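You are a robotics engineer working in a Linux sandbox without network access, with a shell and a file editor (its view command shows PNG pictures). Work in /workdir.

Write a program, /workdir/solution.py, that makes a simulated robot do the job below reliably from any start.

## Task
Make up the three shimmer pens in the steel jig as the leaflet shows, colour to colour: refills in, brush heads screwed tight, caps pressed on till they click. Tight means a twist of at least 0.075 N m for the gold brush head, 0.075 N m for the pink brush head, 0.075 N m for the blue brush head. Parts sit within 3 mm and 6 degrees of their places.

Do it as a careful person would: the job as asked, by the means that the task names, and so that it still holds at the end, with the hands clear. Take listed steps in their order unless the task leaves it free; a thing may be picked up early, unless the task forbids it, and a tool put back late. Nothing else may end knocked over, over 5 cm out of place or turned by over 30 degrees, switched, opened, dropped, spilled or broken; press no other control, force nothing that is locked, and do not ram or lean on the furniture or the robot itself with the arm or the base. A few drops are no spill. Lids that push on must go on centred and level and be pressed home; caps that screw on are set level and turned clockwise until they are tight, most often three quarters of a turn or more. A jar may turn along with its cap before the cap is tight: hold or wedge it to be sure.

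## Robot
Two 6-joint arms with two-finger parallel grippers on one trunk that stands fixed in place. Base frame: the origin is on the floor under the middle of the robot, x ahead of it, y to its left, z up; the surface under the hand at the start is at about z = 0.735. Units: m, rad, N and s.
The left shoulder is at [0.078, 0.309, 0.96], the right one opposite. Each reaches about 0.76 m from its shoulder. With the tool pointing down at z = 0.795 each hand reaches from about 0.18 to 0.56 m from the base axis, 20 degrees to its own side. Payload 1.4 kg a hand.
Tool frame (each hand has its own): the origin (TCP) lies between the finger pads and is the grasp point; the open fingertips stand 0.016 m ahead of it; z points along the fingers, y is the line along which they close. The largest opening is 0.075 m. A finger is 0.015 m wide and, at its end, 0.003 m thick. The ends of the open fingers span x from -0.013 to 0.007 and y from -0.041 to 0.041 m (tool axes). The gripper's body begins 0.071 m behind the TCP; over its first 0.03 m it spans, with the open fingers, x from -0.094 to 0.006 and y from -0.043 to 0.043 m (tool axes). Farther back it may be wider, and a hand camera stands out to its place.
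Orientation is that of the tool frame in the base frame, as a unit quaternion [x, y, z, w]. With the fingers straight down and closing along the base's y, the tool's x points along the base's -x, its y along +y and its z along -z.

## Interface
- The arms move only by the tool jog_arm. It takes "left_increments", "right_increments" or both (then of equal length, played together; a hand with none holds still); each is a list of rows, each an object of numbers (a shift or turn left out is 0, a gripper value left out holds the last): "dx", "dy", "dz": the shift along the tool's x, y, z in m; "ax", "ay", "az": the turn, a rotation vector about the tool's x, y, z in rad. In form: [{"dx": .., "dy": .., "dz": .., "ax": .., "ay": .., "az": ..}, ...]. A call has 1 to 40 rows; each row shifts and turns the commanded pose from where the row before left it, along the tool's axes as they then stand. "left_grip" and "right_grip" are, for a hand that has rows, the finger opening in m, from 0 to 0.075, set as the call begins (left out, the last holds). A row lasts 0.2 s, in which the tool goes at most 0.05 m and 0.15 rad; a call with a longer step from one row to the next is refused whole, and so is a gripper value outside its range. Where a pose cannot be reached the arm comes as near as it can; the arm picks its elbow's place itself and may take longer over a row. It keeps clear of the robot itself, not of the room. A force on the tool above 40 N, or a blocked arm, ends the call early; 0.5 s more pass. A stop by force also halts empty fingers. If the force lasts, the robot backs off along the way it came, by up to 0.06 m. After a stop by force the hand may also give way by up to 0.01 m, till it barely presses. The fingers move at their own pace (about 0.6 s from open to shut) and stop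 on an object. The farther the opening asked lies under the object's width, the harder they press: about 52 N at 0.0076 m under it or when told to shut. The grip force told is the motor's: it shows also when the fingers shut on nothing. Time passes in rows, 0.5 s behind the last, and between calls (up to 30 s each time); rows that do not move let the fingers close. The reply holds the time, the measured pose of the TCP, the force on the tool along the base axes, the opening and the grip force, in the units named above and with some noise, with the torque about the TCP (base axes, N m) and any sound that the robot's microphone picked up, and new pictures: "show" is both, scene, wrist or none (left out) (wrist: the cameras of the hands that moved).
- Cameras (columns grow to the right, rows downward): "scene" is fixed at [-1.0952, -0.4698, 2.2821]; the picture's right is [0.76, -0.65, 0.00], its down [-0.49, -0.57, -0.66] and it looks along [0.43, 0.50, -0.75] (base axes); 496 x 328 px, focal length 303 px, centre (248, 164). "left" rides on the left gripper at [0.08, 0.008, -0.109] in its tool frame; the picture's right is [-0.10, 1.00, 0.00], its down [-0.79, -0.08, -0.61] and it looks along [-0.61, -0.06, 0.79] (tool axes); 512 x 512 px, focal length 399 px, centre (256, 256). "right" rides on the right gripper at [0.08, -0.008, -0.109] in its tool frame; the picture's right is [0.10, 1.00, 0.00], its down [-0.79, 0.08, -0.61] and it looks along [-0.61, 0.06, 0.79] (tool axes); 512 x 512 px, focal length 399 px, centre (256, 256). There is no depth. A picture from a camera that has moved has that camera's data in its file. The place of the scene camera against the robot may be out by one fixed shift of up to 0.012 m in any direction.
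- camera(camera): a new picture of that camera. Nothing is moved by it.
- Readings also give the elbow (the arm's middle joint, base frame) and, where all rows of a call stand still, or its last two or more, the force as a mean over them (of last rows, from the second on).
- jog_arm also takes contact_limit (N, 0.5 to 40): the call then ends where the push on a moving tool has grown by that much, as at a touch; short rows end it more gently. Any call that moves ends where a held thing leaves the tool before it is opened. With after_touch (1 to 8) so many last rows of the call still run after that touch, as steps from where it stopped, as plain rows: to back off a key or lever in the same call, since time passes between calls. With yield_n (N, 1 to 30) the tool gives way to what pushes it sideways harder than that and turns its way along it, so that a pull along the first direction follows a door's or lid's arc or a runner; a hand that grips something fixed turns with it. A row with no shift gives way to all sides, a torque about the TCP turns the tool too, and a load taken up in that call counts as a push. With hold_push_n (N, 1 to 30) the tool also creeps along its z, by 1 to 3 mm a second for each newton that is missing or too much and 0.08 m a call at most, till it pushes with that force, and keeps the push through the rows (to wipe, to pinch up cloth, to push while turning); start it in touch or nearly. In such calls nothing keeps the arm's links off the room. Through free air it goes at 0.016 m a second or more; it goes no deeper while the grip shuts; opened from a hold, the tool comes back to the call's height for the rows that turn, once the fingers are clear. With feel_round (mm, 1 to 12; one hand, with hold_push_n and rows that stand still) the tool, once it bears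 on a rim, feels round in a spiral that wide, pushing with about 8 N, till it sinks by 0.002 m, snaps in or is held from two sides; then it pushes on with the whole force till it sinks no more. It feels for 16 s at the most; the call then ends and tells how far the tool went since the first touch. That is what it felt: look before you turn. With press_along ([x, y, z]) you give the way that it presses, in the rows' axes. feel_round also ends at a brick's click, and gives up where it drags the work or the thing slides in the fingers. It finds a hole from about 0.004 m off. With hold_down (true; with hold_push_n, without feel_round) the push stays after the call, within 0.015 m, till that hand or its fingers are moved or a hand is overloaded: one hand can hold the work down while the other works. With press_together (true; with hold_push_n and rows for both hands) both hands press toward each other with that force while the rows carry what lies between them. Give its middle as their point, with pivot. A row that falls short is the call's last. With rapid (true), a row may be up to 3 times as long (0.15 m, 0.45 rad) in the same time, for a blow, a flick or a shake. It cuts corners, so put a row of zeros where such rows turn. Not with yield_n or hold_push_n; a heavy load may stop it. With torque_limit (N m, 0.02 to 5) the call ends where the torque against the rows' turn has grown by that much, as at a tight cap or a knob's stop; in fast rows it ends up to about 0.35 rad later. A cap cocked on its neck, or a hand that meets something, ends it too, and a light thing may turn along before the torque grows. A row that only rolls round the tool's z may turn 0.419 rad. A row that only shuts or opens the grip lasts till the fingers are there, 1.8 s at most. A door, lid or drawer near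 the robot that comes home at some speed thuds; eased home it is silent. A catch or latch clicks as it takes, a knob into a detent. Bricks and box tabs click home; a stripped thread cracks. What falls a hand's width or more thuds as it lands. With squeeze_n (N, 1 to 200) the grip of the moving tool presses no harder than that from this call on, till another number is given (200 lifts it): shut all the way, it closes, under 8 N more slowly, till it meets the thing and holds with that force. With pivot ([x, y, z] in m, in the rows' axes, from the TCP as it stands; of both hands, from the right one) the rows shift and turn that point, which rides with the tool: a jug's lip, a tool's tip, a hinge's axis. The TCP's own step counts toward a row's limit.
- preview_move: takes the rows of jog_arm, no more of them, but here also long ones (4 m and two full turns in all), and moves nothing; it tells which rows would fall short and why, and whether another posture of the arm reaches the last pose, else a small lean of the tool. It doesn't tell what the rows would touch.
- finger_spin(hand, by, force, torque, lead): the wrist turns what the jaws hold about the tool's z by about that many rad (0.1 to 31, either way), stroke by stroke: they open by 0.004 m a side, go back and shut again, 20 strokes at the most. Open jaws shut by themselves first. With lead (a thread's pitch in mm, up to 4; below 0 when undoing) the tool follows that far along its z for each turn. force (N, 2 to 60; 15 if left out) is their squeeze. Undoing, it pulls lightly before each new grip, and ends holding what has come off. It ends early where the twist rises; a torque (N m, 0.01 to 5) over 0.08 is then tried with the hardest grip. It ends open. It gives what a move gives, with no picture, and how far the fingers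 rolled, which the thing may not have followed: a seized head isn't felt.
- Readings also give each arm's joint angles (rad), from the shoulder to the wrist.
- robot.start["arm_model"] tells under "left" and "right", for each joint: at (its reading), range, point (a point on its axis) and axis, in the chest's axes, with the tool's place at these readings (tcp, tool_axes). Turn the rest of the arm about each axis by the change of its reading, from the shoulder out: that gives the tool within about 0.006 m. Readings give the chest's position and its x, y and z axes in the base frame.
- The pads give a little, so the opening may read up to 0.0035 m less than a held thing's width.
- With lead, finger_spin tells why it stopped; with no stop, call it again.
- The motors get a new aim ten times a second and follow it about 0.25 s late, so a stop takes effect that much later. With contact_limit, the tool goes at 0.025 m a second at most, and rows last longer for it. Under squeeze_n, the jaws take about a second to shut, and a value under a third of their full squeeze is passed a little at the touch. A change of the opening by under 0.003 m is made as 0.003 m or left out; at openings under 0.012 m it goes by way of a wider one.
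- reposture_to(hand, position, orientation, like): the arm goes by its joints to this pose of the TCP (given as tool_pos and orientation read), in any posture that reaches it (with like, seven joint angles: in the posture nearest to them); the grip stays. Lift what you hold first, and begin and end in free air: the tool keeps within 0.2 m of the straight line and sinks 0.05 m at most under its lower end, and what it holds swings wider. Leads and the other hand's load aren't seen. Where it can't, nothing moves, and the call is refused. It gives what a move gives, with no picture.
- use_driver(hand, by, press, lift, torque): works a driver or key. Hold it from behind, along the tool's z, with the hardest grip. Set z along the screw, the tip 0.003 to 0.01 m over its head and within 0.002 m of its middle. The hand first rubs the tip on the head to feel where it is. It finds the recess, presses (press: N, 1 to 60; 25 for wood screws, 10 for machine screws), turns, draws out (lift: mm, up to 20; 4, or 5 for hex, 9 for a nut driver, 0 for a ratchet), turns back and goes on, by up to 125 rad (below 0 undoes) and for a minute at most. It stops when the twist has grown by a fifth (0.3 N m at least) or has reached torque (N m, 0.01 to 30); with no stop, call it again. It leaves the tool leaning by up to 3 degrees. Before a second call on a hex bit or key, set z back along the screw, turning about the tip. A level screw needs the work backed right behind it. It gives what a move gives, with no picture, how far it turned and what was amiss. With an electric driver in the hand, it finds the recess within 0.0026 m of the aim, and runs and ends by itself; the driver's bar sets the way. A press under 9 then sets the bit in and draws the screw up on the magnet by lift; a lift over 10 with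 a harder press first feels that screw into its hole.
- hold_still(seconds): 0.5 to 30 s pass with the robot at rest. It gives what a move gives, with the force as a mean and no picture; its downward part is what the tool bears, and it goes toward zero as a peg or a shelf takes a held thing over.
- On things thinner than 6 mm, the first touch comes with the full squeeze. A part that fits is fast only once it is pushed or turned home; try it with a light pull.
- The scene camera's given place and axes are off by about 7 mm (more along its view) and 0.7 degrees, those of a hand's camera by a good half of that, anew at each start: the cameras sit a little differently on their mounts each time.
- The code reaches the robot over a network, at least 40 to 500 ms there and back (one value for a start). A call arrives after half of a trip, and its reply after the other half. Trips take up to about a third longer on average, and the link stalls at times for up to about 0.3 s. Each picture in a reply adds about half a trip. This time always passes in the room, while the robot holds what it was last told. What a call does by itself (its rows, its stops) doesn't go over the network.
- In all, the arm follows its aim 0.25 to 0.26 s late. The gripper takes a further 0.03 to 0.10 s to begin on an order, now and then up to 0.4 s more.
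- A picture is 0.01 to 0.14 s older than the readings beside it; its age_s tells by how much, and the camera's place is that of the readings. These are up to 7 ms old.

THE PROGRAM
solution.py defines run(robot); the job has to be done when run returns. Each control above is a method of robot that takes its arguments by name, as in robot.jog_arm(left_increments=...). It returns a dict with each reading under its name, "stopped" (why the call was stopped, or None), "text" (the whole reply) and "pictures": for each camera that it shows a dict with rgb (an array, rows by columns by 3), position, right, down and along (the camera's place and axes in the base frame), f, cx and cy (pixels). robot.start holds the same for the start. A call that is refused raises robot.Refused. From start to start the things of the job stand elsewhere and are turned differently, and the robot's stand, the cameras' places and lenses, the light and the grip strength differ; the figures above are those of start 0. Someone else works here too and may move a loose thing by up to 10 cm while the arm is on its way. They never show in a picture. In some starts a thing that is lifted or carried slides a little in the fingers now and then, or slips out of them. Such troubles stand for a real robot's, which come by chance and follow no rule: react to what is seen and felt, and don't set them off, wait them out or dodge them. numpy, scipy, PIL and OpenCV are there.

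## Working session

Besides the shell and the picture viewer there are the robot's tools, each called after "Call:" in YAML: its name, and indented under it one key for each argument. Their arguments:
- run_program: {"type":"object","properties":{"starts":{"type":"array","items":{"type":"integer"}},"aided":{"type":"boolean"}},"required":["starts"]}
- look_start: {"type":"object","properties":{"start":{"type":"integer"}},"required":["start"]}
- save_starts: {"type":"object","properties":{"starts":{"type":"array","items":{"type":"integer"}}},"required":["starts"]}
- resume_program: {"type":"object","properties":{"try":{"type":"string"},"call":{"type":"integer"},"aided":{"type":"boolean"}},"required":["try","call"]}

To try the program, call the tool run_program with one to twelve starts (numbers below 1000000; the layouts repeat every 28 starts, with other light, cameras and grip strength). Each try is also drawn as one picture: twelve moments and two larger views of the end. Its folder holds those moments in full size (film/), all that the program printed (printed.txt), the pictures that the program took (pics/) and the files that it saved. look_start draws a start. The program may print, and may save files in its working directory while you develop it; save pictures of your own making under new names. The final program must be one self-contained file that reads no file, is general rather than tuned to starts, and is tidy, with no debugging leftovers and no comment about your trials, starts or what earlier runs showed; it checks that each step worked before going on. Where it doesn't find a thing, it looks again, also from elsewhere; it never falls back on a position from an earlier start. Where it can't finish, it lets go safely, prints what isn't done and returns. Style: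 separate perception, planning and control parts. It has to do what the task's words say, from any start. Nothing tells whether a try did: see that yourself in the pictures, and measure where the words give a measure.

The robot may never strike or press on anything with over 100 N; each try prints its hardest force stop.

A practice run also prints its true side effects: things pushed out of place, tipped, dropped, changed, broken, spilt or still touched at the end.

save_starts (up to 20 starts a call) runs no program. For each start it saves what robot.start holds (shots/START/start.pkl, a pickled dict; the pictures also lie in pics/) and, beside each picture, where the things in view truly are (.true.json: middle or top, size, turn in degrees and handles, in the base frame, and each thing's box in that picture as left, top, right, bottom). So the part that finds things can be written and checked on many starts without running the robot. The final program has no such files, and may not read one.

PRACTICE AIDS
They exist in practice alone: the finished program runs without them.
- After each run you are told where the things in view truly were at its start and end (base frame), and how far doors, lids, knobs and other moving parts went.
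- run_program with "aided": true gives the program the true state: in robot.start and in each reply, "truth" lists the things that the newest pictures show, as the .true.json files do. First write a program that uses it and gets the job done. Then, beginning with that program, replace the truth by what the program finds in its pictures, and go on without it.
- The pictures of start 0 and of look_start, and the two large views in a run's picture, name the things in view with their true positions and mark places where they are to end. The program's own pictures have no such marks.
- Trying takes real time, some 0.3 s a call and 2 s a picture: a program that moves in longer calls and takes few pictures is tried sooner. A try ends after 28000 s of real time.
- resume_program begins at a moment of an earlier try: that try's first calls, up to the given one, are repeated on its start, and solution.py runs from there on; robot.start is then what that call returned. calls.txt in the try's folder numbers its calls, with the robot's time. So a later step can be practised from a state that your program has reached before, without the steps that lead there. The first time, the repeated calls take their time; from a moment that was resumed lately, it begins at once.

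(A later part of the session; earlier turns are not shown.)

```bash
cd /workdir && cat dev/src/09_job.py
```

```text
# ======================================================================================
# The job
# ======================================================================================

class Job:
    """The leaflet's steps, each checked and tried again if need be."""
    TRIES = 5
    SCREW_SQUEEZE, TIGHT_TWIST, MOST_STROKES = 16.0, 0.11, 30
    PRESS_FORCES = (5, 9, 12, 14, 16, 18, 20, 22)

    def __init__(self, rig):
        self.rig, self.bench = rig, Bench(rig)
        self.troubles, self.clicked = {}, set()

    def run(self):
        self.bench.survey()
        mark(self, 'survey')  # DEV
        self.steps()

    def steps(self):
        """Each kind of part in turn, for the pen farthest from its supply first; one that fails gets another turn."""
        bench, before = self.bench, None
        for kind in FITTINGS:
            supply = np.mean([part.middle for part in bench.loose(kind)] or [np.zeros(3)], axis=0)
            order = sorted(COLOURS, key=lambda colour: -np.linalg.norm(bench.pen_point(colour, 0.0) - supply))
            for colour in 2 * order:
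                if (kind, colour) not in bench.joined and (before is None or (before, colour) in bench.joined):
                    self.fit(kind, colour)
                    mark(self, f'{kind.name[-4:].strip()}_{colour}')  # DEV
            before = kind

    def fit(self, kind, colour):
        """Join one part to its pen, taking up from wherever a failed try left it; every other try takes it anew."""
        for attempt in range(self.TRIES):
            try:
                arm = self.holder()
                if arm and (attempt % 2 == 0 or (arm.load.kind, arm.load.colour) != (kind, colour)):
                    self.put_away()
                arm = self.holder() or self.fetch(kind, colour, in_doubt=attempt > 0)
                if arm is not None:
                    self.seat(arm)
                if kind is HEAD:
                    self.screw(colour)
                if kind is CAP:
                    self.press(colour)
                self.bench.join(kind, colour)
                return
            except Trouble as trouble:
                trace('TROUBLE', kind.name, colour, trouble)  # DEV
                self.troubles[kind, colour] = str(trouble)
                self.recover(trouble)

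    def holder(self):
        return next((arm for arm in self.rig.arms if arm.holding), None)

    # ---- taking and laying down ----

    def locate(self, kind, colour, in_doubt):
        """Where a part is now: on its pen, or wherever else it has got to."""
        bench = self.bench
        part = bench.parts.get((kind, colour))
        place = part.middle if part else bench.last_seen.get((kind, colour))
        if place is not None and bench.near_pen(colour, place):
            rest = bench.pen_point(colour, FITTINGS[kind].rest + 0.7 * kind.length)
            found = bench.see_on_pen(kind, colour, bench.look_closely(rest, 35 * DEG, 0.22))
            return found or bench.find(kind, colour, np.r_[place[:2], MAT_Z])
        return part if part and part.upright and not in_doubt else bench.find(kind, colour, place)

    def planner(self, arm, part, spare=ROOMY, give=0.003):
        bench = self.bench
        pen_space = bench.space(part, bench.pens.get(part.colour))
        space = pen_space if part.upright and bench.near_pen(part.colour, part.middle) else bench.space(part, give=give)
        return Fetching(arm, part, bench.jig.socket(part.colour), space, pen_space, spare)

    def fetch(self, kind, colour, in_doubt):
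        """Get a part into one of the hands, in a grip that can seat it.

        Gives that arm, or None if the part turns out to sit on its pen already.
        """
        for _ in range(4):
            part = self.locate(kind, colour, in_doubt)
            if self.bench.sits(part):
                return None
            arm, target, hold, laying = self.plan_fetch(part)
            trace('direct' if laying is None else 'relay', target, arm.side, target.middle * 1e3, target.axis, 'cost %.2f lean %.0f open %.3f' % (hold.cost, hold.lean / DEG, hold.opening), '' if laying is None else hold.load.moved(laying).middle * 1e3)  # DEV
            self.take(arm, target, hold)
            if laying is None:
                return arm
            self.lay(arm, laying, hold.opening)
            in_doubt = True
        raise Trouble(f"the {colour} {kind.name} will not lie so that it can be taken")

    def plan_fetch(self, part):
        """The arm, the part to take first, the hold, and the tool pose to lay it down if it has to be.

        A part that is hemmed in is taken with fingers barely open, or has a neighbour moved away.
        """
        bench = self.bench
        beside = [other for other in bench.parts.values()
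                  if other is not part and not other.upright and np.linalg.norm(other.middle - part.middle) < 0.08]
        beside.sort(key=lambda other: np.linalg.norm(other.middle - part.middle))
        tight = [(target, TIGHT, give) for give in (0.003, 0.009) for target in [part] + beside]
        for target, spare, give in [(part, ROOMY, 0.003)] + tight:
            planners = [self.planner(arm, target, spare, give) for arm in bench.nearest_arms(target.middle)]
            for planner in planners if target is part else []:
                hold = planner.direct(part)[1]
                if hold:
                    return planner.arm, part, hold, None
            for planner in planners:
                plan = planner.relay()
                if plan:
                    return planner.arm, target, *plan
        raise Trouble(f"no hand can take the {part} where it is")

    def take(self, arm, part, hold):
        bench = self.bench
        bench.park(self.rig.other(arm))
        bench.travel(arm, reach(arm, hold.tool @ pose(-APPROACH * Z), 0.0), hold.opening)
        views = [self.rig.look(arm)]
        case('take', views, part, bench)  # DEV
        fit = fit_part(part, views, resting_spread(part, 0.003, 0.05), bench.blockers(part), (12, 7, 4, 2.5, 2))
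        seen = Part(part.kind, part.colour, fit.pose)
        trace(' pre', views[0].on_grid, 'support %.2f presence %.2f' % (fit.support, presence(views, seen)), pose_gap(part.pose, fit.pose) * 1e3)  # DEV
        shot(views[0], 'pre', [seen], part.middle)  # DEV
        if (fit.support + presence(views, seen) < 0.9 or np.linalg.norm(seen.middle - part.middle) > 0.008
                or part.kind is CAP and band_evidence(views, seen) < -0.2):
            bench.forget(part)
            raise Trouble(f"the {part} is no longer where it was")
        tool = fit.pose @ inv(part.pose) @ hold.tool
        tool = tool if part.upright else pose(tool[:3, 3], hold.tool[:3, :3])
        arm.slide(shifted(tool, 0.002 * Z), 0.005)
        trace(' slid', pose_gap(arm.tool, tool) * 1e3)  # DEV
        arm.settle(tool, within=0.001 if part.upright else 0.0015, tries=10)
        trace(' settled', pose_gap(arm.tool, tool) * 1e3)  # DEV
        bench.forget(part)
        if np.linalg.norm(pose_gap(arm.tool, tool)[:3]) > 0.01:
            arm.slide(arm.tool @ pose(-APPROACH * Z))
            raise Trouble(f"the fingers did not get round the {part}")
        arm.grip(0.0)
        trace(' width', arm.opening)  # DEV
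        widest = 2 * BARREL.radius + 0.0008 if part.kind is BARREL and part.upright else hold.opening - 0.004
        if not 1.4 * part.kind.radius < arm.opening < widest:
            arm.grip(hold.opening)
            raise Trouble(f"the fingers did not close squarely on the {part}")
        arm.load = Part(part.kind, part.colour, hold.load.pose)
        self.lift(arm, hold.lift)

    def lift(self, arm, rise):
        """Raise a load so far, or clear of its pen if it is there."""
        load = arm.load.moved(arm.tool)
        if load.upright and self.bench.near_pen(load.colour, load.at(0)):
            rise = (self.bench.pen_point(load.colour, FITTINGS[load.kind].mouths[0][0] + OVERHEAD) - load.at(0))[2]
        if rise > 0.003:
            arm.slide(shifted(arm.tool, rise * Z), 0.004)

    def let_go(self, arm, opening):
        """Open the fingers and draw them back."""
        part, arm.load = arm.load.moved(arm.tool), None
        self.bench.parts[part.kind, part.colour] = part
        arm.grip(opening)
        arm.slide(arm.tool @ pose(-APPROACH * Z))

    def lay(self, arm, tool, opening):
        self.bench.travel(arm, reach(arm, shifted(tool, 0.025 * Z), 0.0))
        arm.slide(shifted(tool, 0.003 * Z), 0.004)
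        arm.settle(tool)
        self.let_go(arm, opening)

    def put_away(self):
        """Lay whatever a hand still holds on the mat."""
        arm = self.holder()
        if arm is not None:
            self.bench.park(self.rig.other(arm))
            opening = min(OPEN, arm.opening + 0.018)
            tool = self.planner(arm, arm.load.moved(arm.tool)).laying(arm.load, opening, anyhow=True)
            if tool is None:
                raise Trouble(f"there is no room to lay the {arm.load} down")
            self.lay(arm, tool, opening)

    # ---- bringing a part to its pen ----

    def sight(self, arm, search=False, sunk=False):
        """See with both cameras where a held part and its pen are; gives the part."""
        bench, views = self.bench, [self.rig.look(arm), self.rig.look(self.rig.other(arm))]
        part = arm.load.moved(arm.tool)
        case('search' if search else 'sight', views, part, bench)  # DEV
        bench.follow_pen(part.colour, views, part.solids())
        arm.stands_as(views[0])
        part = arm.load.moved(arm.tool)
        fit = fit_in_hand(part, views, arm.tool, arm.opening, bench.blockers(), sunk)
        if search or fit.support < (0.55 if sunk else 0.7):
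            slid = find_in_hand(views, part, arm.tool)
            fit = fit.unless(fit_in_hand(slid, views, arm.tool, arm.opening, bench.blockers()))
        trace('  sight pen', bench.note_, 'part %.2f' % fit.support, fit.count, pose_gap(part.pose, fit.pose) * 1e3)  # DEV
        part.pose = fit.pose
        if search or fit.support < 0.7: [shot(v, 'sight', [part] + [p for p in [bench.pens.get(part.colour)] if p], part.at(0.005)) for v in views]  # DEV
        if fit.support < 0.55:
            raise Trouble(f"the {part} is not to be made out in the fingers")
        arm.load = part.moved(inv(arm.tool))
        return part

    def tool_at(self, arm, axes, height):
        """The tool pose that has its load so high over the socket's floor."""
        return pose(self.bench.pen_point(arm.load.colour, height), axes) @ inv(arm.load.pose)

    def load_height(self, arm):
        return (arm.load.moved(arm.tool).at(0) - self.bench.pen_point(arm.load.colour, 0.0))[2]

    def present(self, arm):
        """Carry a held part over its pen, with the other camera watching; gives the axes to seat it in."""
        bench, load = self.bench, arm.load
        fitting, pen = FITTINGS[load.kind], bench.pens.get(load.colour)
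        top = fitting.mouths[0][0]
        for attempt in range(3):
            cost, axes = plan_placing(arm, bench.space(pen), arm.load, bench.jig.socket(load.colour))
            if cost == np.inf:
                self.put_away()
                raise Trouble(f"the {load} cannot be seated as it is held")
            over = self.tool_at(arm, axes, top + OVERHEAD)
            if attempt and np.linalg.norm(pose_gap(arm.tool, over)[3:]) < 0.2:
                break
            bench.park(self.rig.other(arm))
            bench.travel(arm, reach(arm, over, 0.0))
            bench.watch(arm, [self.tool_at(arm, axes, fitting.mouths[-1][0]),
                              self.tool_at(arm, axes, release_height(arm.load) - 0.008) @ pose(-0.02 * Z)])
            self.sight(arm, search=True)
        return axes

    def seat(self, arm):
        """Lead a held part into its socket or onto its pen, and let it go there."""
        bench, load, fitting = self.bench, arm.load, FITTINGS[arm.load.kind]
        axes, clicks = self.present(arm), self.rig.clicks
        for mouth, tolerance in fitting.mouths:
            self.enter(arm, axes, mouth, tolerance)
        release = release_height(arm.load)
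        for _ in range(3):
            trace('  lowered, over release by %.1f' % ((self.load_height(arm) - release) * 1e3))  # DEV
            if self.load_height(arm) < release:
                break
            arm.slide(self.tool_at(arm, axes, release - 0.008), 0.002)
        if self.load_height(arm) > (release + fitting.mouths[-1][0]) / 2:
            raise Trouble(f"the {load} will not go down")
        if load.kind is CAP and self.rig.clicks > clicks:
            self.clicked.add(load.colour)
        self.let_go(arm, STYLES[load.kind].opening)
        part = bench.see_on_pen(load.kind, load.colour, [self.rig.look(arm), self.rig.look(self.rig.other(arm))])
        if part is None or not bench.sits(part):
            raise Trouble(f"the {load} does not sit in its place")

    def line_up(self, arm, axes, mouth, tolerance, aside):
        """Bring a held part just over a mouth, so that a dip will take it in; one that sinks in by itself stays."""
        def goal(height):
            point = self.bench.pen_point(arm.load.colour, mouth) + aside
            return pose(point - arm.dipping(arm.load.at(0), np.clip(height, 0.002, 0.0045)), axes)

        arm.settle(goal(0.0035) @ inv(arm.load.pose), arm.load.at(0), max(tolerance, 0.0008), tries=7, under=0.006)
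        for _ in range(12):
            if self.load_height(arm) < mouth - 0.0025:
                trace('   SUNK by itself')  # DEV
                return
            part = self.sight(arm)
            wanted = goal(self.load_height(arm) - mouth)
            gap = pose_gap(part.pose, wanted)
            gap[3:] *= ramp(np.abs(gap[3:]), 0.015, 0.05)
            trace('   gap', gap * 1e3, 'height %.1f' % ((self.load_height(arm) - mouth) * 1e3))  # DEV
            if np.linalg.norm(gap[:2]) < tolerance and abs(gap[2]) < 0.0015 and np.abs(gap[3:]).max() < 0.07:
                return
            if np.linalg.norm(gap[:3]) > 0.0025:
                arm.settle(wanted @ inv(arm.load.pose), arm.load.at(0), 0.0008, under=0.006)
            else:
                arm.nudge(gap, arm.load.at(0), 0.8 * tolerance)

    def enter(self, arm, axes, mouth, tolerance):
        """Dip a held part into or over a mouth, trying a little to the side if it bears on the rim."""
        misses = []
        while len(misses) < 8:
            self.line_up(arm, axes, mouth, tolerance, next_try(misses, tolerance))
            for more in (0.0, 0.001, 0.004):
                height = self.load_height(arm) - mouth
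                if height > -0.003:
                    arm.dip(arm.load.at(0), height + 0.004 + more)
            part = self.sight(arm, sunk=arm.load.kind in (BARREL, REFILL))
            miss = part.at(0) - self.bench.pen_point(part.colour, mouth)
            trace('   dipped', miss * 1e3)  # DEV
            if miss[2] < -0.0025 and np.linalg.norm(miss[:2]) < tolerance + 0.003:
                return
            misses.append(miss)
            trace('   MISSED, next', next_try(misses, tolerance) * 1e3)  # DEV
            arm.slide(shifted(arm.tool, (0.004 - min(miss[2], 0)) * Z), 0.002)
        raise Trouble(f"the {arm.load} does not find its way in")

    # ---- screwing and pressing ----

    def come_round(self, part, height, plan):
        """Bring open fingers round a part that sits on its pen; gives the arm, its way and the point between them."""
        bench = self.bench
        space = bench.space(part, bench.pens[part.colour])
        options = [(*plan(arm, space, part.at(height)), arm) for arm in self.rig.arms]
        _, way, arm = min(options, key=lambda option: option[0])
        if way is None:
            raise Trouble(f"no hand can work on the {part}")
        trace(' work', arm.side, 'lean %.0f sweep %.0f' % (way.lean / DEG, (way.first - way.last) / DEG))  # DEV
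        bench.park(self.rig.other(arm))
        bench.travel(arm, reach(arm, way.tool(part.at(height)) @ pose(-APPROACH * Z), 0.0), way.OPENING)
        point = self.height_on_pen(arm, part, height)[0]
        arm.slide(way.tool(point), 0.005)
        return arm, way, point

    def height_on_pen(self, arm, part, height):
        """Look at a part on its pen; gives a point so high on it, and its own height over the socket's floor."""
        bench, views = self.bench, [self.rig.look(arm)]
        pen = bench.pens[part.colour]
        own = (part.at(0) - pen.at(0))[2]
        case("onpen", views, part, bench)  # DEV
        bench.follow_pen(part.colour, views, part.solids())
        part.pose = pen.pose @ pose(own * Z)
        fit = fit_part(part, views, free_spread(part, 0.0005, 0.003, 0.01), bench.blockers(part), (12, 7, 4, 2.5, 2))
        part.pose = fit.pose
        trace(' on pen', views[0].on_grid, bench.note_, '%.2f' % fit.support, 'height %.1f' % ((part.at(0) - pen.at(0))[2] * 1e3))  # DEV
        shot(views[0], 'on pen', [part, pen], part.at(0.01))  # DEV
        if fit.support < 0.5:
            raise Trouble(f"the {part} is no longer on its pen")
        return part.at(height), (part.at(0) - pen.at(0))[2]

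    def close_round(self, arm, way, point, part, squeeze):
        arm.settle(way.tool(point), way.DEPTH * Z)
        arm.grip(0.0, squeeze)
        if abs(arm.opening - 2 * part.kind.radius) > 0.004:
            raise Trouble(f"the fingers did not close round the {part}")

    def stroke(self, arm, way, point, force):
        """Turn the hand clockwise about a pen; gives the mean torque against it."""
        torques, count = [], int((way.first - way.last) / (9 * DEG)) + 1
        for shares in np.linspace(0, 1, 3 * count + 1)[1:].reshape(3, count):
            arm.drive(self.arc(arm, way, point, shares), point=way.DEPTH * Z, force=force)
            torques.append(arm.torque[2])
        arm.relax()
        return np.mean(torques)

    @staticmethod
    def arc(arm, way, point, shares):
        path = [reach(arm, way.tool(point, share), 0.0) for share in shares]
        if any(q is None for q in path):
            raise Trouble(f"the {arm.side} arm cannot turn about the pen")
        return path

    def screw(self, colour):
        """Turn a head stroke by stroke till the fingers slip on it with well over the twist that is asked."""
        head, fitting = self.bench.parts[HEAD, colour], FITTINGS[HEAD]
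        arm, way, point = self.come_round(head, 0.012, plan_strokes)
        idle, tight, turned = self.stroke(arm, way, point, 0.0), 0, 0.0
        for _ in range(self.MOST_STROKES):
            arm.follow(self.arc(arm, way, point, np.linspace(1, 0, 16)[1:]))
            arm.take_aim()
            self.close_round(arm, way, point, head, self.SCREW_SQUEEZE + max(0.0, turned - 15))
            twist = self.stroke(arm, way, point, 2.0) - idle
            arm.grip(way.OPENING)
            tight, turned = (tight + 1) * (twist > self.TIGHT_TWIST), turned + way.first - way.last
            trace('  stroke idle %.2f twist %.2f turned %.0f' % (idle, twist, turned / DEG))  # DEV
            if tight == 2:
                break
        arm.slide(arm.tool @ pose(-APPROACH * Z))
        head.pose = shifted(head.pose, self.bench.pen_point(colour, fitting.home + 0.001) - head.at(0))
        if self.height_on_pen(arm, head, 0.0)[1] > fitting.home + 0.002 or tight < 2:
            raise Trouble(f"the {head} is not screwed down tight")

    def press(self, colour):
        """Push a cap down, harder and harder, till it is heard to click."""
        cap = self.bench.parts[CAP, colour]
        arm, way, point = self.come_round(cap, 0.028, plan_press)
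        self.close_round(arm, way, point, cap, 30.0)
        q, before = arm.q, self.rig.clicks
        for force in self.PRESS_FORCES:
            arm.send([arm.easy_aim(q) + arm.push_lead(q, way.DEPTH * Z, force)], rests=2)
            if self.rig.clicks > before or colour in self.clicked and force > 15:
                self.clicked.add(colour)
                break
        trace('  pressed', force, self.rig.reply[arm.side + '_ft_force'], self.rig.clicks)  # DEV
        arm.relax()
        arm.grip(way.OPENING)
        arm.slide(arm.tool @ pose(-APPROACH * Z))
        if self.height_on_pen(arm, cap, 0.0)[1] > FITTINGS[CAP].home + 0.0025 or colour not in self.clicked:
            raise Trouble(f"the {cap} did not click")

    # ---- when something has gone wrong ----

    def may_have_caught(self, arm):
        """Whether a held part is a head so far down its pen that the thread may have taken."""
        load, fitting = arm.load.moved(arm.tool), FITTINGS[HEAD]
        miss = load.at(0) - self.bench.pen_point(load.colour, fitting.mouths[0][0])
        return load.kind is HEAD and load.upright and miss[2] < -0.0025 and np.linalg.norm(miss[:2]) < 0.004

    def draw_back(self, arm):
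        """Get a hand away from what it was at: a load straight up, empty fingers open and backward.

        A head that could pull its pen out of the jig is set down on it instead.
        """
        if arm.holding and self.may_have_caught(arm):
            trace('  SET DOWN', self.load_height(arm))  # DEV
            arm.dip(arm.load.at(0), max(self.load_height(arm) - FITTINGS[HEAD].rest, 0.001))
            self.let_go(arm, STYLES[HEAD].opening)
        if arm.holding:
            self.lift(arm, MAT_Z + 0.03 - arm.load.moved(arm.tool).bottom)
            return
        if arm.load:
            self.bench.forget(arm.load.moved(arm.tool))
            arm.load = None
        if arm.opening < 0.03:
            arm.grip(0.035)
        if self.bench.space().hand_gap(arm.tool, arm.opening) < 0.012:
            arm.slide(arm.tool @ pose(-APPROACH * Z))

    def recover(self, trouble):
        """Get ready for another try."""
        try:
            for arm in self.rig.arms:
                self.draw_back(arm)
            if isinstance(trouble, PenMoved):
                holder = self.holder()
                free = self.rig.other(holder) if holder else self.rig.left
                self.bench.park(self.rig.other(free))
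                self.bench.find_jig_again(free)
        except Trouble as more:
            print(f"While backing off: {more}.")

    def finish(self):
        """Let go safely, take the hands clear, and say what is not done."""
        actions = [functools.partial(self.draw_back, arm) for arm in self.rig.arms] + [self.put_away]
        for action in actions + [functools.partial(self.bench.park, arm) for arm in 2 * self.rig.arms]:
            try:
                action()
            except Trouble as trouble:
                print(f"While clearing up: {trouble}.")
        undone = [(kind, colour) for colour in COLOURS for kind in FITTINGS if (kind, colour) not in self.bench.joined]
        for kind, colour in undone:
            print(f"Not done: the {colour} {kind.name} ({self.troubles.get((kind, colour), 'not reached')}).")
        if not undone:
            print("All three pens are made up: refills in, heads tight, caps clicked.")


def run(robot):
    job = Job(Rig(robot))
    try:
        job.run()
    except Trouble as trouble:
        print(f"Cannot go on: {trouble}.")
    finally:
        job.finish()
```

```bash
cd /workdir && cat dev/src/08_bench.py
```

```text
# ======================================================================================
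# Keeping track of the desk
# ======================================================================================

SHOWN = 0.52
SIBLINGS = {BARREL: (BARREL, REFILL), REFILL: (BARREL, REFILL), HEAD: (HEAD, CAP), CAP: (HEAD, CAP)}


class PenMoved(Trouble):
    """The jig, or the pen in it, is not where it was."""


class Bench:
    """What is known of the desk, and the looking and moving that keeps it up to date."""
    # Views of one arm's half of the desk: ahead of and beside the jig, the turn and the slope.
    SWEEP = ((0.1, 0.17, 0.6, 50), (-0.1, 0.17, -0.6, 72), (0.02, 0.23, 0.0, 55),
             (-0.12, 0.36, -0.4, 72), (0.1, 0.35, -0.6, 50))
    # Views of the desk's middle, so far ahead: how far to the arm's own side, the turn and the slope.
    AHEAD = 0.52
    MIDDLE = ((0.13, 0.0, 60), (0.06, 0.3, 53), (0.0, -0.3, 47), (-0.04, 0.3, 42),
              (0.2, 0.3, 55), (-0.1, 0.0, 40), (0.08, -0.4, 62), (0.0, 0.0, 55))

    def __init__(self, rig):
        self.rig = rig
        self.mat = Mat(np.array([0.2, -1.0]), np.array([0.76, 1.0]))
        self.jig = None
        self.parts = {}
        self.last_seen = {}
        self.pens = {}
        self.joined = set()
        self.racks = [(box((0.25, 0.8), (-0.8, 0.8), (0.7, 0.85)), np.eye(4))]

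    def things(self, *skip):
        return [part for part in [*self.parts.values(), *self.pens.values()] if part not in skip]

    def loose(self, kind):
        return [part for part in self.parts.values() if part.kind is kind]

    def solids(self):
        leaflet = (BACKDROP, pose((self.mat.high[0] + 0.012, 0, MAT_Z)))
        return self.racks + [leaflet] + (self.jig.solids() if self.jig else [])

    def space(self, *skip, others=(), give=0.0):
        return Space(self.mat, self.things(*skip), self.solids(), others, give)

    def space_for(self, arm):
        other = self.rig.other(arm)
        return self.space(others=[(other, other.q, other.opening)])

    def blockers(self, *skip):
        return self.solids() + [solid for part in self.things(*skip) for solid in part.solids()]

    def nearest_arms(self, place):
        return sorted(self.rig.arms, key=lambda arm: np.linalg.norm(place - arm.chain.points[0]))

    def pen_point(self, colour, height):
        """The point so high over a socket's floor, along the pen if there is one."""
        pen = self.pens.get(colour)
        return apply(pen.pose if pen else self.jig.socket(colour), height * Z)

    def near_pen(self, colour, place):
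        return np.linalg.norm((place - self.pen_point(colour, 0.05))[:2]) < 0.025

    def sits(self, part):
        """Whether a part is on its pen or in its socket, as far down as it goes by its own weight."""
        fitting = FITTINGS[part.kind]
        miss = part.at(0) - self.pen_point(part.colour, fitting.rest)
        return (part.axis[2] > np.cos(7 * DEG) and np.linalg.norm(miss[:2]) < 0.003
                and fitting.home - fitting.rest - 0.004 < miss[2] < 0.0028)

    def forget(self, part):
        """Keep no more of a part than where to begin looking for it."""
        self.parts.pop((part.kind, part.colour), None)
        self.last_seen[part.kind, part.colour] = part.middle

    def join(self, kind, colour):
        """Count a part as one with its pen from now on."""
        part = self.parts.pop((kind, colour))
        self.pens[colour] = Part(FITTINGS[kind].pen, colour, self.pens.get(colour, part).pose)
        self.joined.add((kind, colour))

    # ---- moving about ----

    def travel(self, arm, q, opening=None):
        widest = max(arm.opening, opening or 0)
        stops = None if q is None else route(arm, arm.q, q, self.space_for(arm), widest, arm.load)
        if stops is None:
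            raise Trouble(f"there is no clear way for the {arm.side} arm")
        arm.follow(stops, opening)
        arm.take_aim()

    def park(self, arm):
        q = np.r_[0.1 * np.sign(arm.chain.points[0, 1]), 0.1, 1.6, 1.2, arm.chain.rest[4], 0.0]
        if np.abs(arm.q - q).max() > 0.1:
            self.travel(arm, q)

    def look_at(self, arm, point, turn=0.0, slope=55 * DEG, distance=0.32, hiding=()):
        """A view of a point, turned so far from the arm's own bearing: a list of one or none."""
        bearing = azimuth(point - arm.chain.points[0]) + turn
        balls = np.array([np.r_[point + rise * Z, 0.012] for rise in (-0.006, 0.006)])
        q = plan_view(arm, balls, self.space_for(arm), about(bearing), slope, distance, hiding)
        if q is None:
            return []
        self.travel(arm, q, OPEN)
        return [self.rig.look(arm)]

    def look_closely(self, point, slope, distance):
        """Two views of a point from well apart, by the nearer arm."""
        arm = self.nearest_arms(point)[0]
        self.park(self.rig.other(arm))
        hiding = self.jig.solids() + [solid for colour, pen in self.pens.items() if not self.near_pen(colour, point)
                                      for solid in pen.solids()]
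        slope += 30 * DEG * ramp(np.linalg.norm((point - arm.chain.points[0])[:2]), 0.3, 0.15)
        return [view for turn in (0.55, -0.55) for view in self.look_at(arm, point, turn, slope, distance, hiding)]

    def watch(self, arm, tools):
        """Bring the other hand's camera to where it sees, across this hand's own view, how its load
        meets the pen; the first of the tool poses that it will pass has the load at the mouth."""
        eye, load, pen = self.rig.other(arm), arm.load.moved(tools[0]), self.pens.get(arm.load.colour)
        readings = [q for q in map(arm.calibration.joints, tools) if q is not None] + [arm.q]
        space = self.space(others=[(arm, q, STYLES[load.kind].opening) for q in readings])
        balls = np.vstack([part.balls() for part in (load, pen) if part])
        balls = balls[np.abs(balls[:, 2] - load.at(0)[2]) < 0.04]
        hiding = hand_solids(tools[0], arm.opening) + [solid for part in self.things(pen) for solid in part.solids()]
        bearings = across(azimuth(tools[0][:3, 1]) - np.pi / 2)
        self.travel(eye, plan_view(eye, balls, space, bearings, 30 * DEG, 0.22, hiding), OPEN)

    # ---- finding things ----

    def learn_mount(self, arm):
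        """Find how the camera sits on the hand, from the fingers that it sees."""
        side = np.sign(arm.chain.points[0, 1])
        for y, slope in ((0.15, 60), (0.05, 50), (0.25, 68)):
            ahead = np.array([(self.AHEAD, y * side, MAT_Z, 0.0)])
            self.travel(arm, plan_view(arm, ahead, self.space(), about(-0.3 * side), slope * DEG, 0.33))
            shots = []
            for opening in (0.035, OPEN):
                arm.grip(opening)
                shots.append((self.rig.picture(arm), arm.opening))
            mount, support = fit_mount(shots, arm.mount)
            trace('mount', arm.side, support)  # DEV
            if support > 0.6:
                arm.mount = mount
                return
        raise Trouble(f"the {arm.side} camera does not show its fingers clearly")

    def look_for_jig(self, arm):
        """The jig as one arm's camera finds it, and the views taken for that."""
        side, views = np.sign(arm.chain.points[0, 1]), []
        for count, (y, turn, slope) in enumerate(self.MIDDLE, 1):
            ahead = np.array([self.AHEAD, y * side, MAT_Z])
            views += [view for view in self.look_at(arm, ahead, turn * side, slope * DEG) if view.on_grid]
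            jig = find_jig(views) if count >= 4 and len(views) >= 2 else None
            if jig:
                return jig, views
        raise Trouble("the jig is not to be seen")

    def sweep(self, arm):
        side, centre = np.sign(arm.chain.points[0, 1]), self.jig.pose[:3, 3]
        return [view for x, y, turn, slope in self.SWEEP
                for view in self.look_at(arm, centre + (x, y * side, -JIG_HEIGHT), turn * side, slope * DEG)]

    def note(self, views, kinds, colour, around=None):
        """Look for the loose ones among these parts in some views, and record what is found."""
        kinds = [kind for kind in kinds if (kind, colour) not in self.joined]
        known = [part for part in self.things() if part.colour == colour and part.kind not in kinds]
        props = self.jig.solids() + self.racks if around else []
        found = find_parts(views, kinds, colour, self.mat, known, self.jig.solids(), around, props) if views else []
        for other in list(self.parts.values()):
            if any(overlap(part, other) for part in found):
                self.forget(other)
        self.parts.update({(part.kind, colour): part for part in found})
        return {part.kind: part for part in found}

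    def survey(self):
        """Calibrate both arms on one and the same grid, and find the jig, the mat and the parts."""
        halves = []
        for arm in self.rig.arms:
            self.learn_mount(arm)
            jig, views = self.look_for_jig(arm)
            if halves:
                cells = np.round((self.jig.pose - jig.pose)[:3, 3] / GRID_PITCH) * GRID_PITCH
                arm.calibration.move_world(cells)
                for view in views:
                    view.move(cells)
                trace('jig', cells, (self.jig.pose - jig.pose)[:3, 3] * 1e3)  # DEV
            else:
                self.jig = jig
            halves.append(views + self.sweep(arm))
            self.park(arm)
        self.mat = find_mat(halves[0] + halves[1])
        for kinds, order in (((BARREL, REFILL), halves), ((HEAD, CAP), halves[::-1])):
            for colour, views in itertools.product(COLOURS, order):
                missing = [kind for kind in kinds if (kind, colour) not in self.parts]
                if missing:
                    self.note(views, missing, colour)
        self.racks = [rack for kind in RACKS for rack in racks_under(self.loose(kind))]
        case('survey', halves[0] + halves[1], None, self)  # DEV

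    def find(self, kind, colour, place):
        """Look for a part closely where it should be and where its like is, then all over the desk."""
        others = [part.middle for (other, hue), part in self.parts.items()
                  if hue == colour and other is not kind and other in SIBLINGS[kind]]
        for spot in itertools.chain([] if place is None else [place], others, self.glimpses(kind, colour, place)):
            spot = np.r_[spot[:2], min(spot[2], MAT_Z + 0.04)]
            views = self.look_closely(spot, 55 * DEG, 0.23)
            case('find', views, Part(kind, colour, pose(spot)), self)  # DEV
            part = self.note(views, SIBLINGS[kind], colour, (spot, max(0.04, 0.8 * kind.length))).get(kind)
            for v in views: shot(v, 'find', [part] if part else [], spot)  # DEV
            if part:
                return part
            self.parts.pop((kind, colour), None)
        raise Trouble(f"the {colour} {kind.name} is not to be seen")

    def glimpses(self, kind, colour, place):
        """View the desk bit by bit, outward from a place, and give each spot where a part seems to be."""
        middle = self.jig.pose[:3, 3]
        unseen = np.array(list(itertools.product(np.arange(0.2, self.mat.high[0], 0.03),
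                                                 middle[1] + np.arange(-0.54, 0.55, 0.03), [MAT_Z + 0.012])))
        unseen = unseen[distance_to(self.solids(), unseen) > 0.005]
        unseen = unseen[np.argsort(np.linalg.norm(unseen - (middle if place is None else place), axis=1))]
        while len(unseen):
            spot = unseen[np.linalg.norm(unseen - unseen[0], axis=1) < 0.1].mean(axis=0)
            views = self.look_closely(spot, 58 * DEG, 0.32)
            case('scan', views, Part(kind, colour, pose(spot)), self)  # DEV
            part = self.note(views, SIBLINGS[kind], colour, (spot, 0.25)).get(kind)
            trace('scan', spot * 1e3, len(unseen), [v.on_grid for v in views], part and part.middle * 1e3)  # DEV
            if part:
                yield part.middle
            left = np.linalg.norm(unseen - unseen[0], axis=1) > 0.05
            for view in views:
                left &= ~plainly_shown(view, unseen, self.jig.solids())
            unseen = unseen[left]

    def find_jig_again(self, arm):
        """See where the jig stands now; its pens have gone with it."""
        jig = self.look_for_jig(arm)[0]
        by = jig.socket(COLOURS[0]) @ inv(self.jig.socket(COLOURS[0]))
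        for pen in self.pens.values():
            pen.pose = by @ pen.pose
        self.jig = jig

    # ---- looking at the pens ----

    def follow_pen(self, colour, views, hiding):
        """Follow a pen as it rocks in its socket, and shift each view sideways till it has the pen's
        top in its place."""
        pen = self.pens.get(colour)
        hiding = [solid for solid in self.blockers(pen) + hiding if pen or solid[0] is not JIG_BLOCK]
        thing, top = (pen, pen.kind.length * Z) if pen else (self.jig, self.jig.sockets[colour] * Y)
        if pen:
            pen.pose = pose(pen.at(0), self.jig.pose[:3, :3])

        def fit_in(some, shifts, tilt, height):
            turns = np.diag([tilt, tilt, 0.03] if pen else [0.001, 0.001, tilt / 10]) ** 2
            spread = block_diag(shifts, turns)
            if pen is None:
                return fit_jig(self.jig, some, spread, hiding)
            return fit_part(pen, some, spread, hiding, (12, 7, 4, 2.5, 2), pen.at(height))

        sure = [view for view in views if view.doubt < 0.0004]
        fit = fit_in(sure, np.diag([0.0005, 0.0005, 0.0002]) ** 2, 0.015, 0.01)
        self.note_ = ['%.2f' % fit.support]  # DEV
        if fit.support > SHOWN:
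            thing.pose = fit.pose
        supports = []
        for view in views:
            sight = unit(apply(thing.pose, top) - view.eye)
            level = unit(np.cross(sight, Z))
            ways = np.array([level, 0.45 * np.cross(sight, level), 0.1 * sight]) * (0.001 if view in sure else 0.003)
            fit = fit_in([view], ways.T @ ways, 0.015, top[2])
            self.note_.append('%.2f/%d d%.2f' % (fit.support, fit.count, view.doubt * 1e3) + str(apply(thing.pose, top) * 1e3 - apply(fit.pose, top) * 1e3))  # DEV
            if fit.asked >= 20:
                supports.append(fit.support)
            if fit.asked >= 20 and fit.support > SHOWN:
                view.move(apply(thing.pose, top) - apply(fit.pose, top))
        if min(supports, default=1) < SHOWN:
            for v in views: shot(v, 'pen?', [pen] if pen else [], self.pen_point(colour, 0.05))  # DEV
            raise PenMoved(f"the place of the {colour} pen is not as it was")

    def see_on_pen(self, kind, colour, views):
        """A part as the views show it on its pen or in its socket, seated or not; or None."""
        base = self.pens[colour].pose if colour in self.pens else self.jig.socket(colour)
        part = Part(kind, colour, base @ pose(FITTINGS[kind].rest * Z))
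        self.forget(part)
        if not views:
            return None
        case('rest', views, part, self)  # DEV
        self.follow_pen(colour, views, part.solids() if kind is not REFILL else [])
        part.pose = shifted(part.pose, self.pen_point(colour, FITTINGS[kind].rest) - part.at(0))
        blockers, reaches = self.blockers(), (9, 5, 2.5, 2)
        fit = fit_part(part, views, free_spread(part, 0.0006, 0.003, 0.02, 0.03), blockers, reaches)
        if fit.support < 0.75:
            perched = find_perched(views, part)
            other = fit_part(perched, views, free_spread(perched, 0.002, 0.003, 0.06), blockers, reaches)
            trace(' perched %.2f' % other.support, other.count, 'plain %.2f' % fit.support, fit.count)  # DEV
            fit = fit.unless(other) if other.support > fit.support + 0.1 else fit
        part.pose = fit.pose
        trace(' rest', self.note_, '%.2f' % fit.support, fit.count, (part.at(0) - self.pen_point(colour, FITTINGS[kind].rest)) * 1e3, part.axis)  # DEV
        for v in views: shot(v, 'rest', [part], part.at(0.7 * kind.length))  # DEV
        if fit.support < 0.55 or fit.count < 12:
            return None
        self.parts[kind, colour] = part
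        return part
```

```bash
cd /workdir && for s in 71 61; do echo "== $s"; grep -n -A45 "INJECT after first mouth" runs/042_start$s/trace.txt | cut -c1-190; done
```

```text
== 71
165: 658  972 TROUBLE brush head pink INJECT after first mouth
166- 658  972   SET DOWN 0.0889898510869177
167- 674  995  perched 0.92 242 plain 0.27 70
168- 674  995  rest ['0.96', '0.98/60 d0.35[0.43 0.12 0.51]', '0.90/61 d0.26[ 0.12 -0.31  0.39]'] 0.92 242 [0.49 0.13 2.08] [-0.03 -0.31  0.95]
169- 674  995 direct pink brush head left [509.36  61.52 859.48] [-0.03 -0.31  0.95] cost 0.35 lean 28 open 0.040 
170- 678 1003  pre True support 0.89 presence 0.69 [-0.29  0.19 -0.24 -2.46 -4.05 -1.4 ]
171- 680 1006  slid [-0.99 -3.94 -0.44 -0.74 -6.08 -3.65]
172- 682 1008  settled [  0.33   0.03  -0.8   16.95 -11.49   0.93]
173- 683 1010  width 0.0206
174- 693 1025 TROUBLE brush head pink the place of the pink pen is not as it was
175- 738 1086 options pink [[(0.79, [421.0, 289.0])], []]
176- 738 1086 direct pink brush head left [420.73 288.76 751.38] [-0.14  0.99  0.03] cost 0.00 lean 60 open 0.040 
177- 742 1095  pre True support 0.87 presence 0.86 [-0.39 -0.05  0.   -0.03  0.01 -4.71]
178- 744 1099  slid [-0.16 -2.88 -2.61 -4.09  3.66 -8.24]
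179- 745 1100  settled [ 0.17  0.64 -1.27 -2.62 -5.65 -8.64]
180- 746 1102  width 0.0204
181- 756 1121   sight pen ['0.00', '0.55/100 d0.76[ 0.78  2.92 -3.67]', '0.54/68 d0.84[ 2.62 -1.1  -0.61]'] part 0.75 168 [  2.97  -1.28   1.03  -0.05  -3.65 -18.47]
182- 765 1129   sight pen ['0.00', '0.61/119 d0.69[ 0.66  2.12 -2.74]', '0.55/70 d0.82[ 2.34 -0.99 -0.67]'] part 0.77 173 [-0.57  0.18 -0.1   4.06 14.41 -0.15]
183- 765 1129    gap [  0.88  -0.33  -0.     0.   -11.68   0.  ] height 4.4
184- 773 1136 TROUBLE brush head pink the place of the pink pen is not as it was
185- 805 1180 TROUBLE brush head pink the place of the pink pen is not as it was
186- 847 1238 options pink [[(0.8, [418.0, 311.0])], [(0.4, [418.0, 303.0])]]
187- 847 1238 direct pink brush head left [417.53 310.69 751.91] [-0.22  0.97  0.06] cost 0.00 lean 59 open 0.040 
188- 851 1247  pre True support 0.92 presence 0.86 [ -0.35  -0.27  -0.    -0.12  -0.   -16.54]
189- 853 1251  slid [ 0.39 -3.22 -1.91 -3.65  2.8  -7.96]
190- 854 1252  settled [ 0.84  0.93 -0.29 -0.89 -5.32 -4.11]
191- 855 1254  width 0.0204
192- 865 1273 TROUBLE brush head pink the place of the pink pen is not as it was
193- 886 1297 CHECKPOINT head_pink wall 874 cpu 150
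194- 910 1335 options blue [[(0.9, [422.0, -274.0]), (0.42, [429.0, -252.0]), (0.39, [431.0, -268.0]), (0.39, [423.0, -256.0])], [(0.45, [425.0, -266.0]), (0.42, [424.0, -261.0])]]
195- 910 1335 direct blue brush head right [ 421.83 -273.51  751.82] [-0.2  -0.98  0.04] cost 0.00 lean 60 open 0.040 
196- 914 1342  pre True support 0.87 presence 0.97 [-0.33  0.06 -0.01  0.16 -0.03 17.29]
197- 916 1346  slid [-1.46  3.03 -2.59 -1.48 -1.05  8.02]
198- 917 1347  settled [-0.25 -0.38 -1.07 -2.82 -6.26 -0.21]
199- 918 1349  width 0.0204
200- 928 1368   sight pen ['0.00', '0.90/176 d0.72[-0.15  0.25  1.29]', '0.91/116 d0.45[ 0.17 -0.27  1.14]'] part 0.70 162 [ -0.76  -0.31   1.85 -18.88  39.06 -64.14]
201- 934 1374   sight pen ['0.00', '0.87/186 dinf[-0.55  0.57  0.13]', '0.89/110 d0.45[ 0.14 -0.24  1.03]'] part 0.81 191 [  0.18  -0.12  -0.35 -12.78   3.83  -0.42]
202- 934 1374    gap [ 0.8  -0.68 -0.    3.9   0.    0.  ] height 3.9
203- 938 1377   sight pen ['0.00', '0.89/193 d0.89[-0.28  0.14  1.04]', '0.91/100 d0.45[ 0.11 -0.25  1.03]'] part 0.79 178 [ 0.02  0.02 -0.14 -3.4   4.71 -0.14]
204- 938 1377    dipped [-1.75  0.04 -4.6 ]
205- 944 1381   sight pen ['0.00', '0.87/178 d0.93[-0.38  0.22  0.95]', '0.96/93 d0.46[ 0.08 -0.21  0.86]'] part 0.85 191 [ 0.28  0.3  -0.12  4.67 -4.57  0.09]
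206- 944 1381    gap [ 0.78 -1.47 -0.    3.32 -0.    0.  ] height 3.6
207- 947 1383   sight pen ['0.00', '0.88/178 d0.95[-0.32  0.14  0.96]', '0.91/92 d0.45[ 0.02 -0.27  0.97]'] part 0.83 186 [-0.24 -0.21  0.11 -4.61  7.06 -0.2 ]
208- 947 1383    gap [-0.24  0.41 -0.   13.3  -0.    3.54] height 3.8
209- 955 1390   sight pen ['0.00', '0.99/168 d0.76[ 0.83 -1.06  0.04]', '1.00/80 d0.46[-0.73 -0.71  1.35]'] part 0.70 155 [-1.45 -1.29 -0.11  9.75 -7.59  0.13]
210- 955 1390    dipped [-0.01 -0.36 -3.83]
== 61
202: 775 1226 TROUBLE brush head pink INJECT after first mouth
203- 775 1226   SET DOWN 0.08913168987177522
204- 791 1251  perched 0.89 230 plain 0.37 96
205- 791 1251  rest ['0.94', '1.00/63 d0.32[0.15 0.07 0.17]', '0.94/59 d0.25[ 0.16 -0.46  0.56]'] 0.89 230 [ 0.4  -0.1   1.48] [-0.3  -0.13  0.95]
206- 791 1251 direct pink brush head left [481.8   66.33 859.17] [-0.3  -0.13  0.95] cost 0.26 lean 13 open 0.040 
207- 795 1261  pre True support 0.88 presence 0.78 [-0.19  0.05 -0.03 -4.36  1.31 -1.21]
208- 797 1264  slid [-1.69 -4.18 -3.   -6.39  2.6   0.51]
209- 800 1268  settled [ 0.34  0.42 -0.08 19.   -8.97  3.52]
210- 801 1270  width 0.0205
211- 811 1287 TROUBLE brush head pink the place of the pink pen is not as it was
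212- 857 1358 options pink [[(0.8, [394.0, 290.0])], [(0.39, [398.0, 281.0])]]
213- 857 1358 direct pink brush head left [394.35 289.61 752.19] [-0.14  0.99 -0.02] cost 0.00 lean 63 open 0.040 
214- 861 1367  pre True support 0.89 presence 0.81 [ 0.61  0.51 -0.   -0.16 -0.   10.75]
215- 863 1371  slid [-1.7  -3.4  -3.69 -6.38  5.68 -1.83]
216- 864 1372  settled [-0.36  0.22 -1.45 -5.24 -1.09  7.88]
217- 865 1375  width 0.0205
218- 875 1395 TROUBLE brush head pink the place of the pink pen is not as it was
219- 905 1443 TROUBLE brush head pink the place of the pink pen is not as it was
220- 951 1513 options pink [[(0.83, [395.0, 292.0])], [(0.42, [397.0, 299.0])]]
221- 951 1513 direct pink brush head left [395.1  291.76 751.81] [-0.21 -0.98  0.03] cost 0.00 lean 60 open 0.040 
222- 955 1521  pre True support 0.89 presence 0.81 [-0.49  0.44  0.    0.2  -0.05 22.22]
223- 957 1525  slid [-2.37  2.46 -4.7   3.86  4.87 -0.53]
224- 960 1528  settled [ -0.53   0.41  -0.02  14.68  -5.05 -11.14]
225- 961 1531  width 0.0205
226- 971 1551 TROUBLE brush head pink the place of the pink pen is not as it was
227- 990 1577 CHECKPOINT head_pink wall 1011 cpu 177
228-1015 1618 options blue [[(0.91, [352.0, -203.0]), (0.44, [379.0, -202.0])], [(0.42, [369.0, -201.0]), (0.36, [367.0, -202.0])]]
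229-1015 1618 direct blue brush head left [ 352.26 -203.3   744.15] [-0.95 -0.11 -0.29] cost 0.00 lean 75 open 0.040 
230-1022 1632  pre True support 0.99 presence 0.99 [-0.39  0.05 -0.    0.02 -0.11 -2.12]
231-1024 1636  slid [ 0.48  2.35 -0.17  7.71  3.    2.17]
232-1035 1650  settled [  0.35  -1.76   0.22 -12.92  22.8   -8.17]
233-1036 1652  width 0.0205
234-1046 1672   sight pen ['0.91', '0.72/141 dinf[-1.02 -1.8   0.6 ]', '0.91/117 d0.24[0.02 0.2  0.63]'] part 0.85 188 [ 1.25 -0.8   4.12 13.3  30.2  87.3 ]
235-1056 1684   sight pen ['0.92', '0.75/164 dinf[0.51 1.22 0.64]', '0.93/113 d0.24[0.   0.17 0.51]'] part 0.87 180 [ 0.3  -0.19  0.13  1.89  3.5   0.09]
236-1056 1684    gap [-1.25 -2.93 -0.01 -0.   -0.   -6.77] height 3.7
237-1059 1686   sight pen ['0.90', '0.75/164 dinf[0.42 1.03 0.64]', '0.92/114 d0.24[0.05 0.18 0.57]'] part 0.87 182 [ 0.48 -0.24  0.14 -0.27 -2.2  -0.01]
238-1059 1686    gap [-0.64 -1.5  -0.17 -0.   -0.   -0.  ] height 4.7
239-1062 1688   sight pen ['0.93', '0.73/159 dinf[-1.22 -2.04  0.06]', '0.91/116 d0.24[0.06 0.21 0.68]'] part 0.87 186 [-0.14  0.09 -0.06  0.37  0.23 -0.  ]
240-1062 1688    gap [ 0.15 -0.29 -0.21 -0.   -0.   -0.  ] height 4.7
241-1068 1694   sight pen ['0.94', '0.85/178 dinf[0.02 0.42 0.63]', '0.95/104 d0.24[0.03 0.15 0.46]'] part 0.90 187 [-0.08  0.07 -0.05 -0.5  -1.42 -0.01]
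242-1068 1694    dipped [-1.19  1.05 -4.03]
243-1077 1703   sight pen ['0.96', '0.92/184 dinf[ 1.35  2.34 -0.11]', '0.96/88 d0.24[-0.04 -0.12 -0.38]'] part 0.92 185 [-0.72  0.43 -0.95  2.79  2.16 -0.03]
244-1077 1703    gap [  0.12  -2.23   1.63  -6.79 -15.39  -2.18] height 0.4
245-1084 1710   sight pen ['0.95', '0.91/185 dinf[-0.69 -1.13  0.06]', '0.95/88 d0.24[-0.01 -0.01 -0.03]'] part 0.92 191 [ 0.63 -0.35  0.79 -2.91 -4.4  -0.02]
246-1084 1710    gap [ 0.05  0.39 -0.   -1.14 -3.18 -0.  ] height 3.3
247-1088 1713   sight pen ['0.99', '0.98/166 dinf[ 0.76  0.88 -0.55]', '0.99/79 d0.24[-0.02  0.02  0.05]'] part 0.91 185 [ -0.01   0.02   0.02 -16.27 -29.24  -0.25]
```

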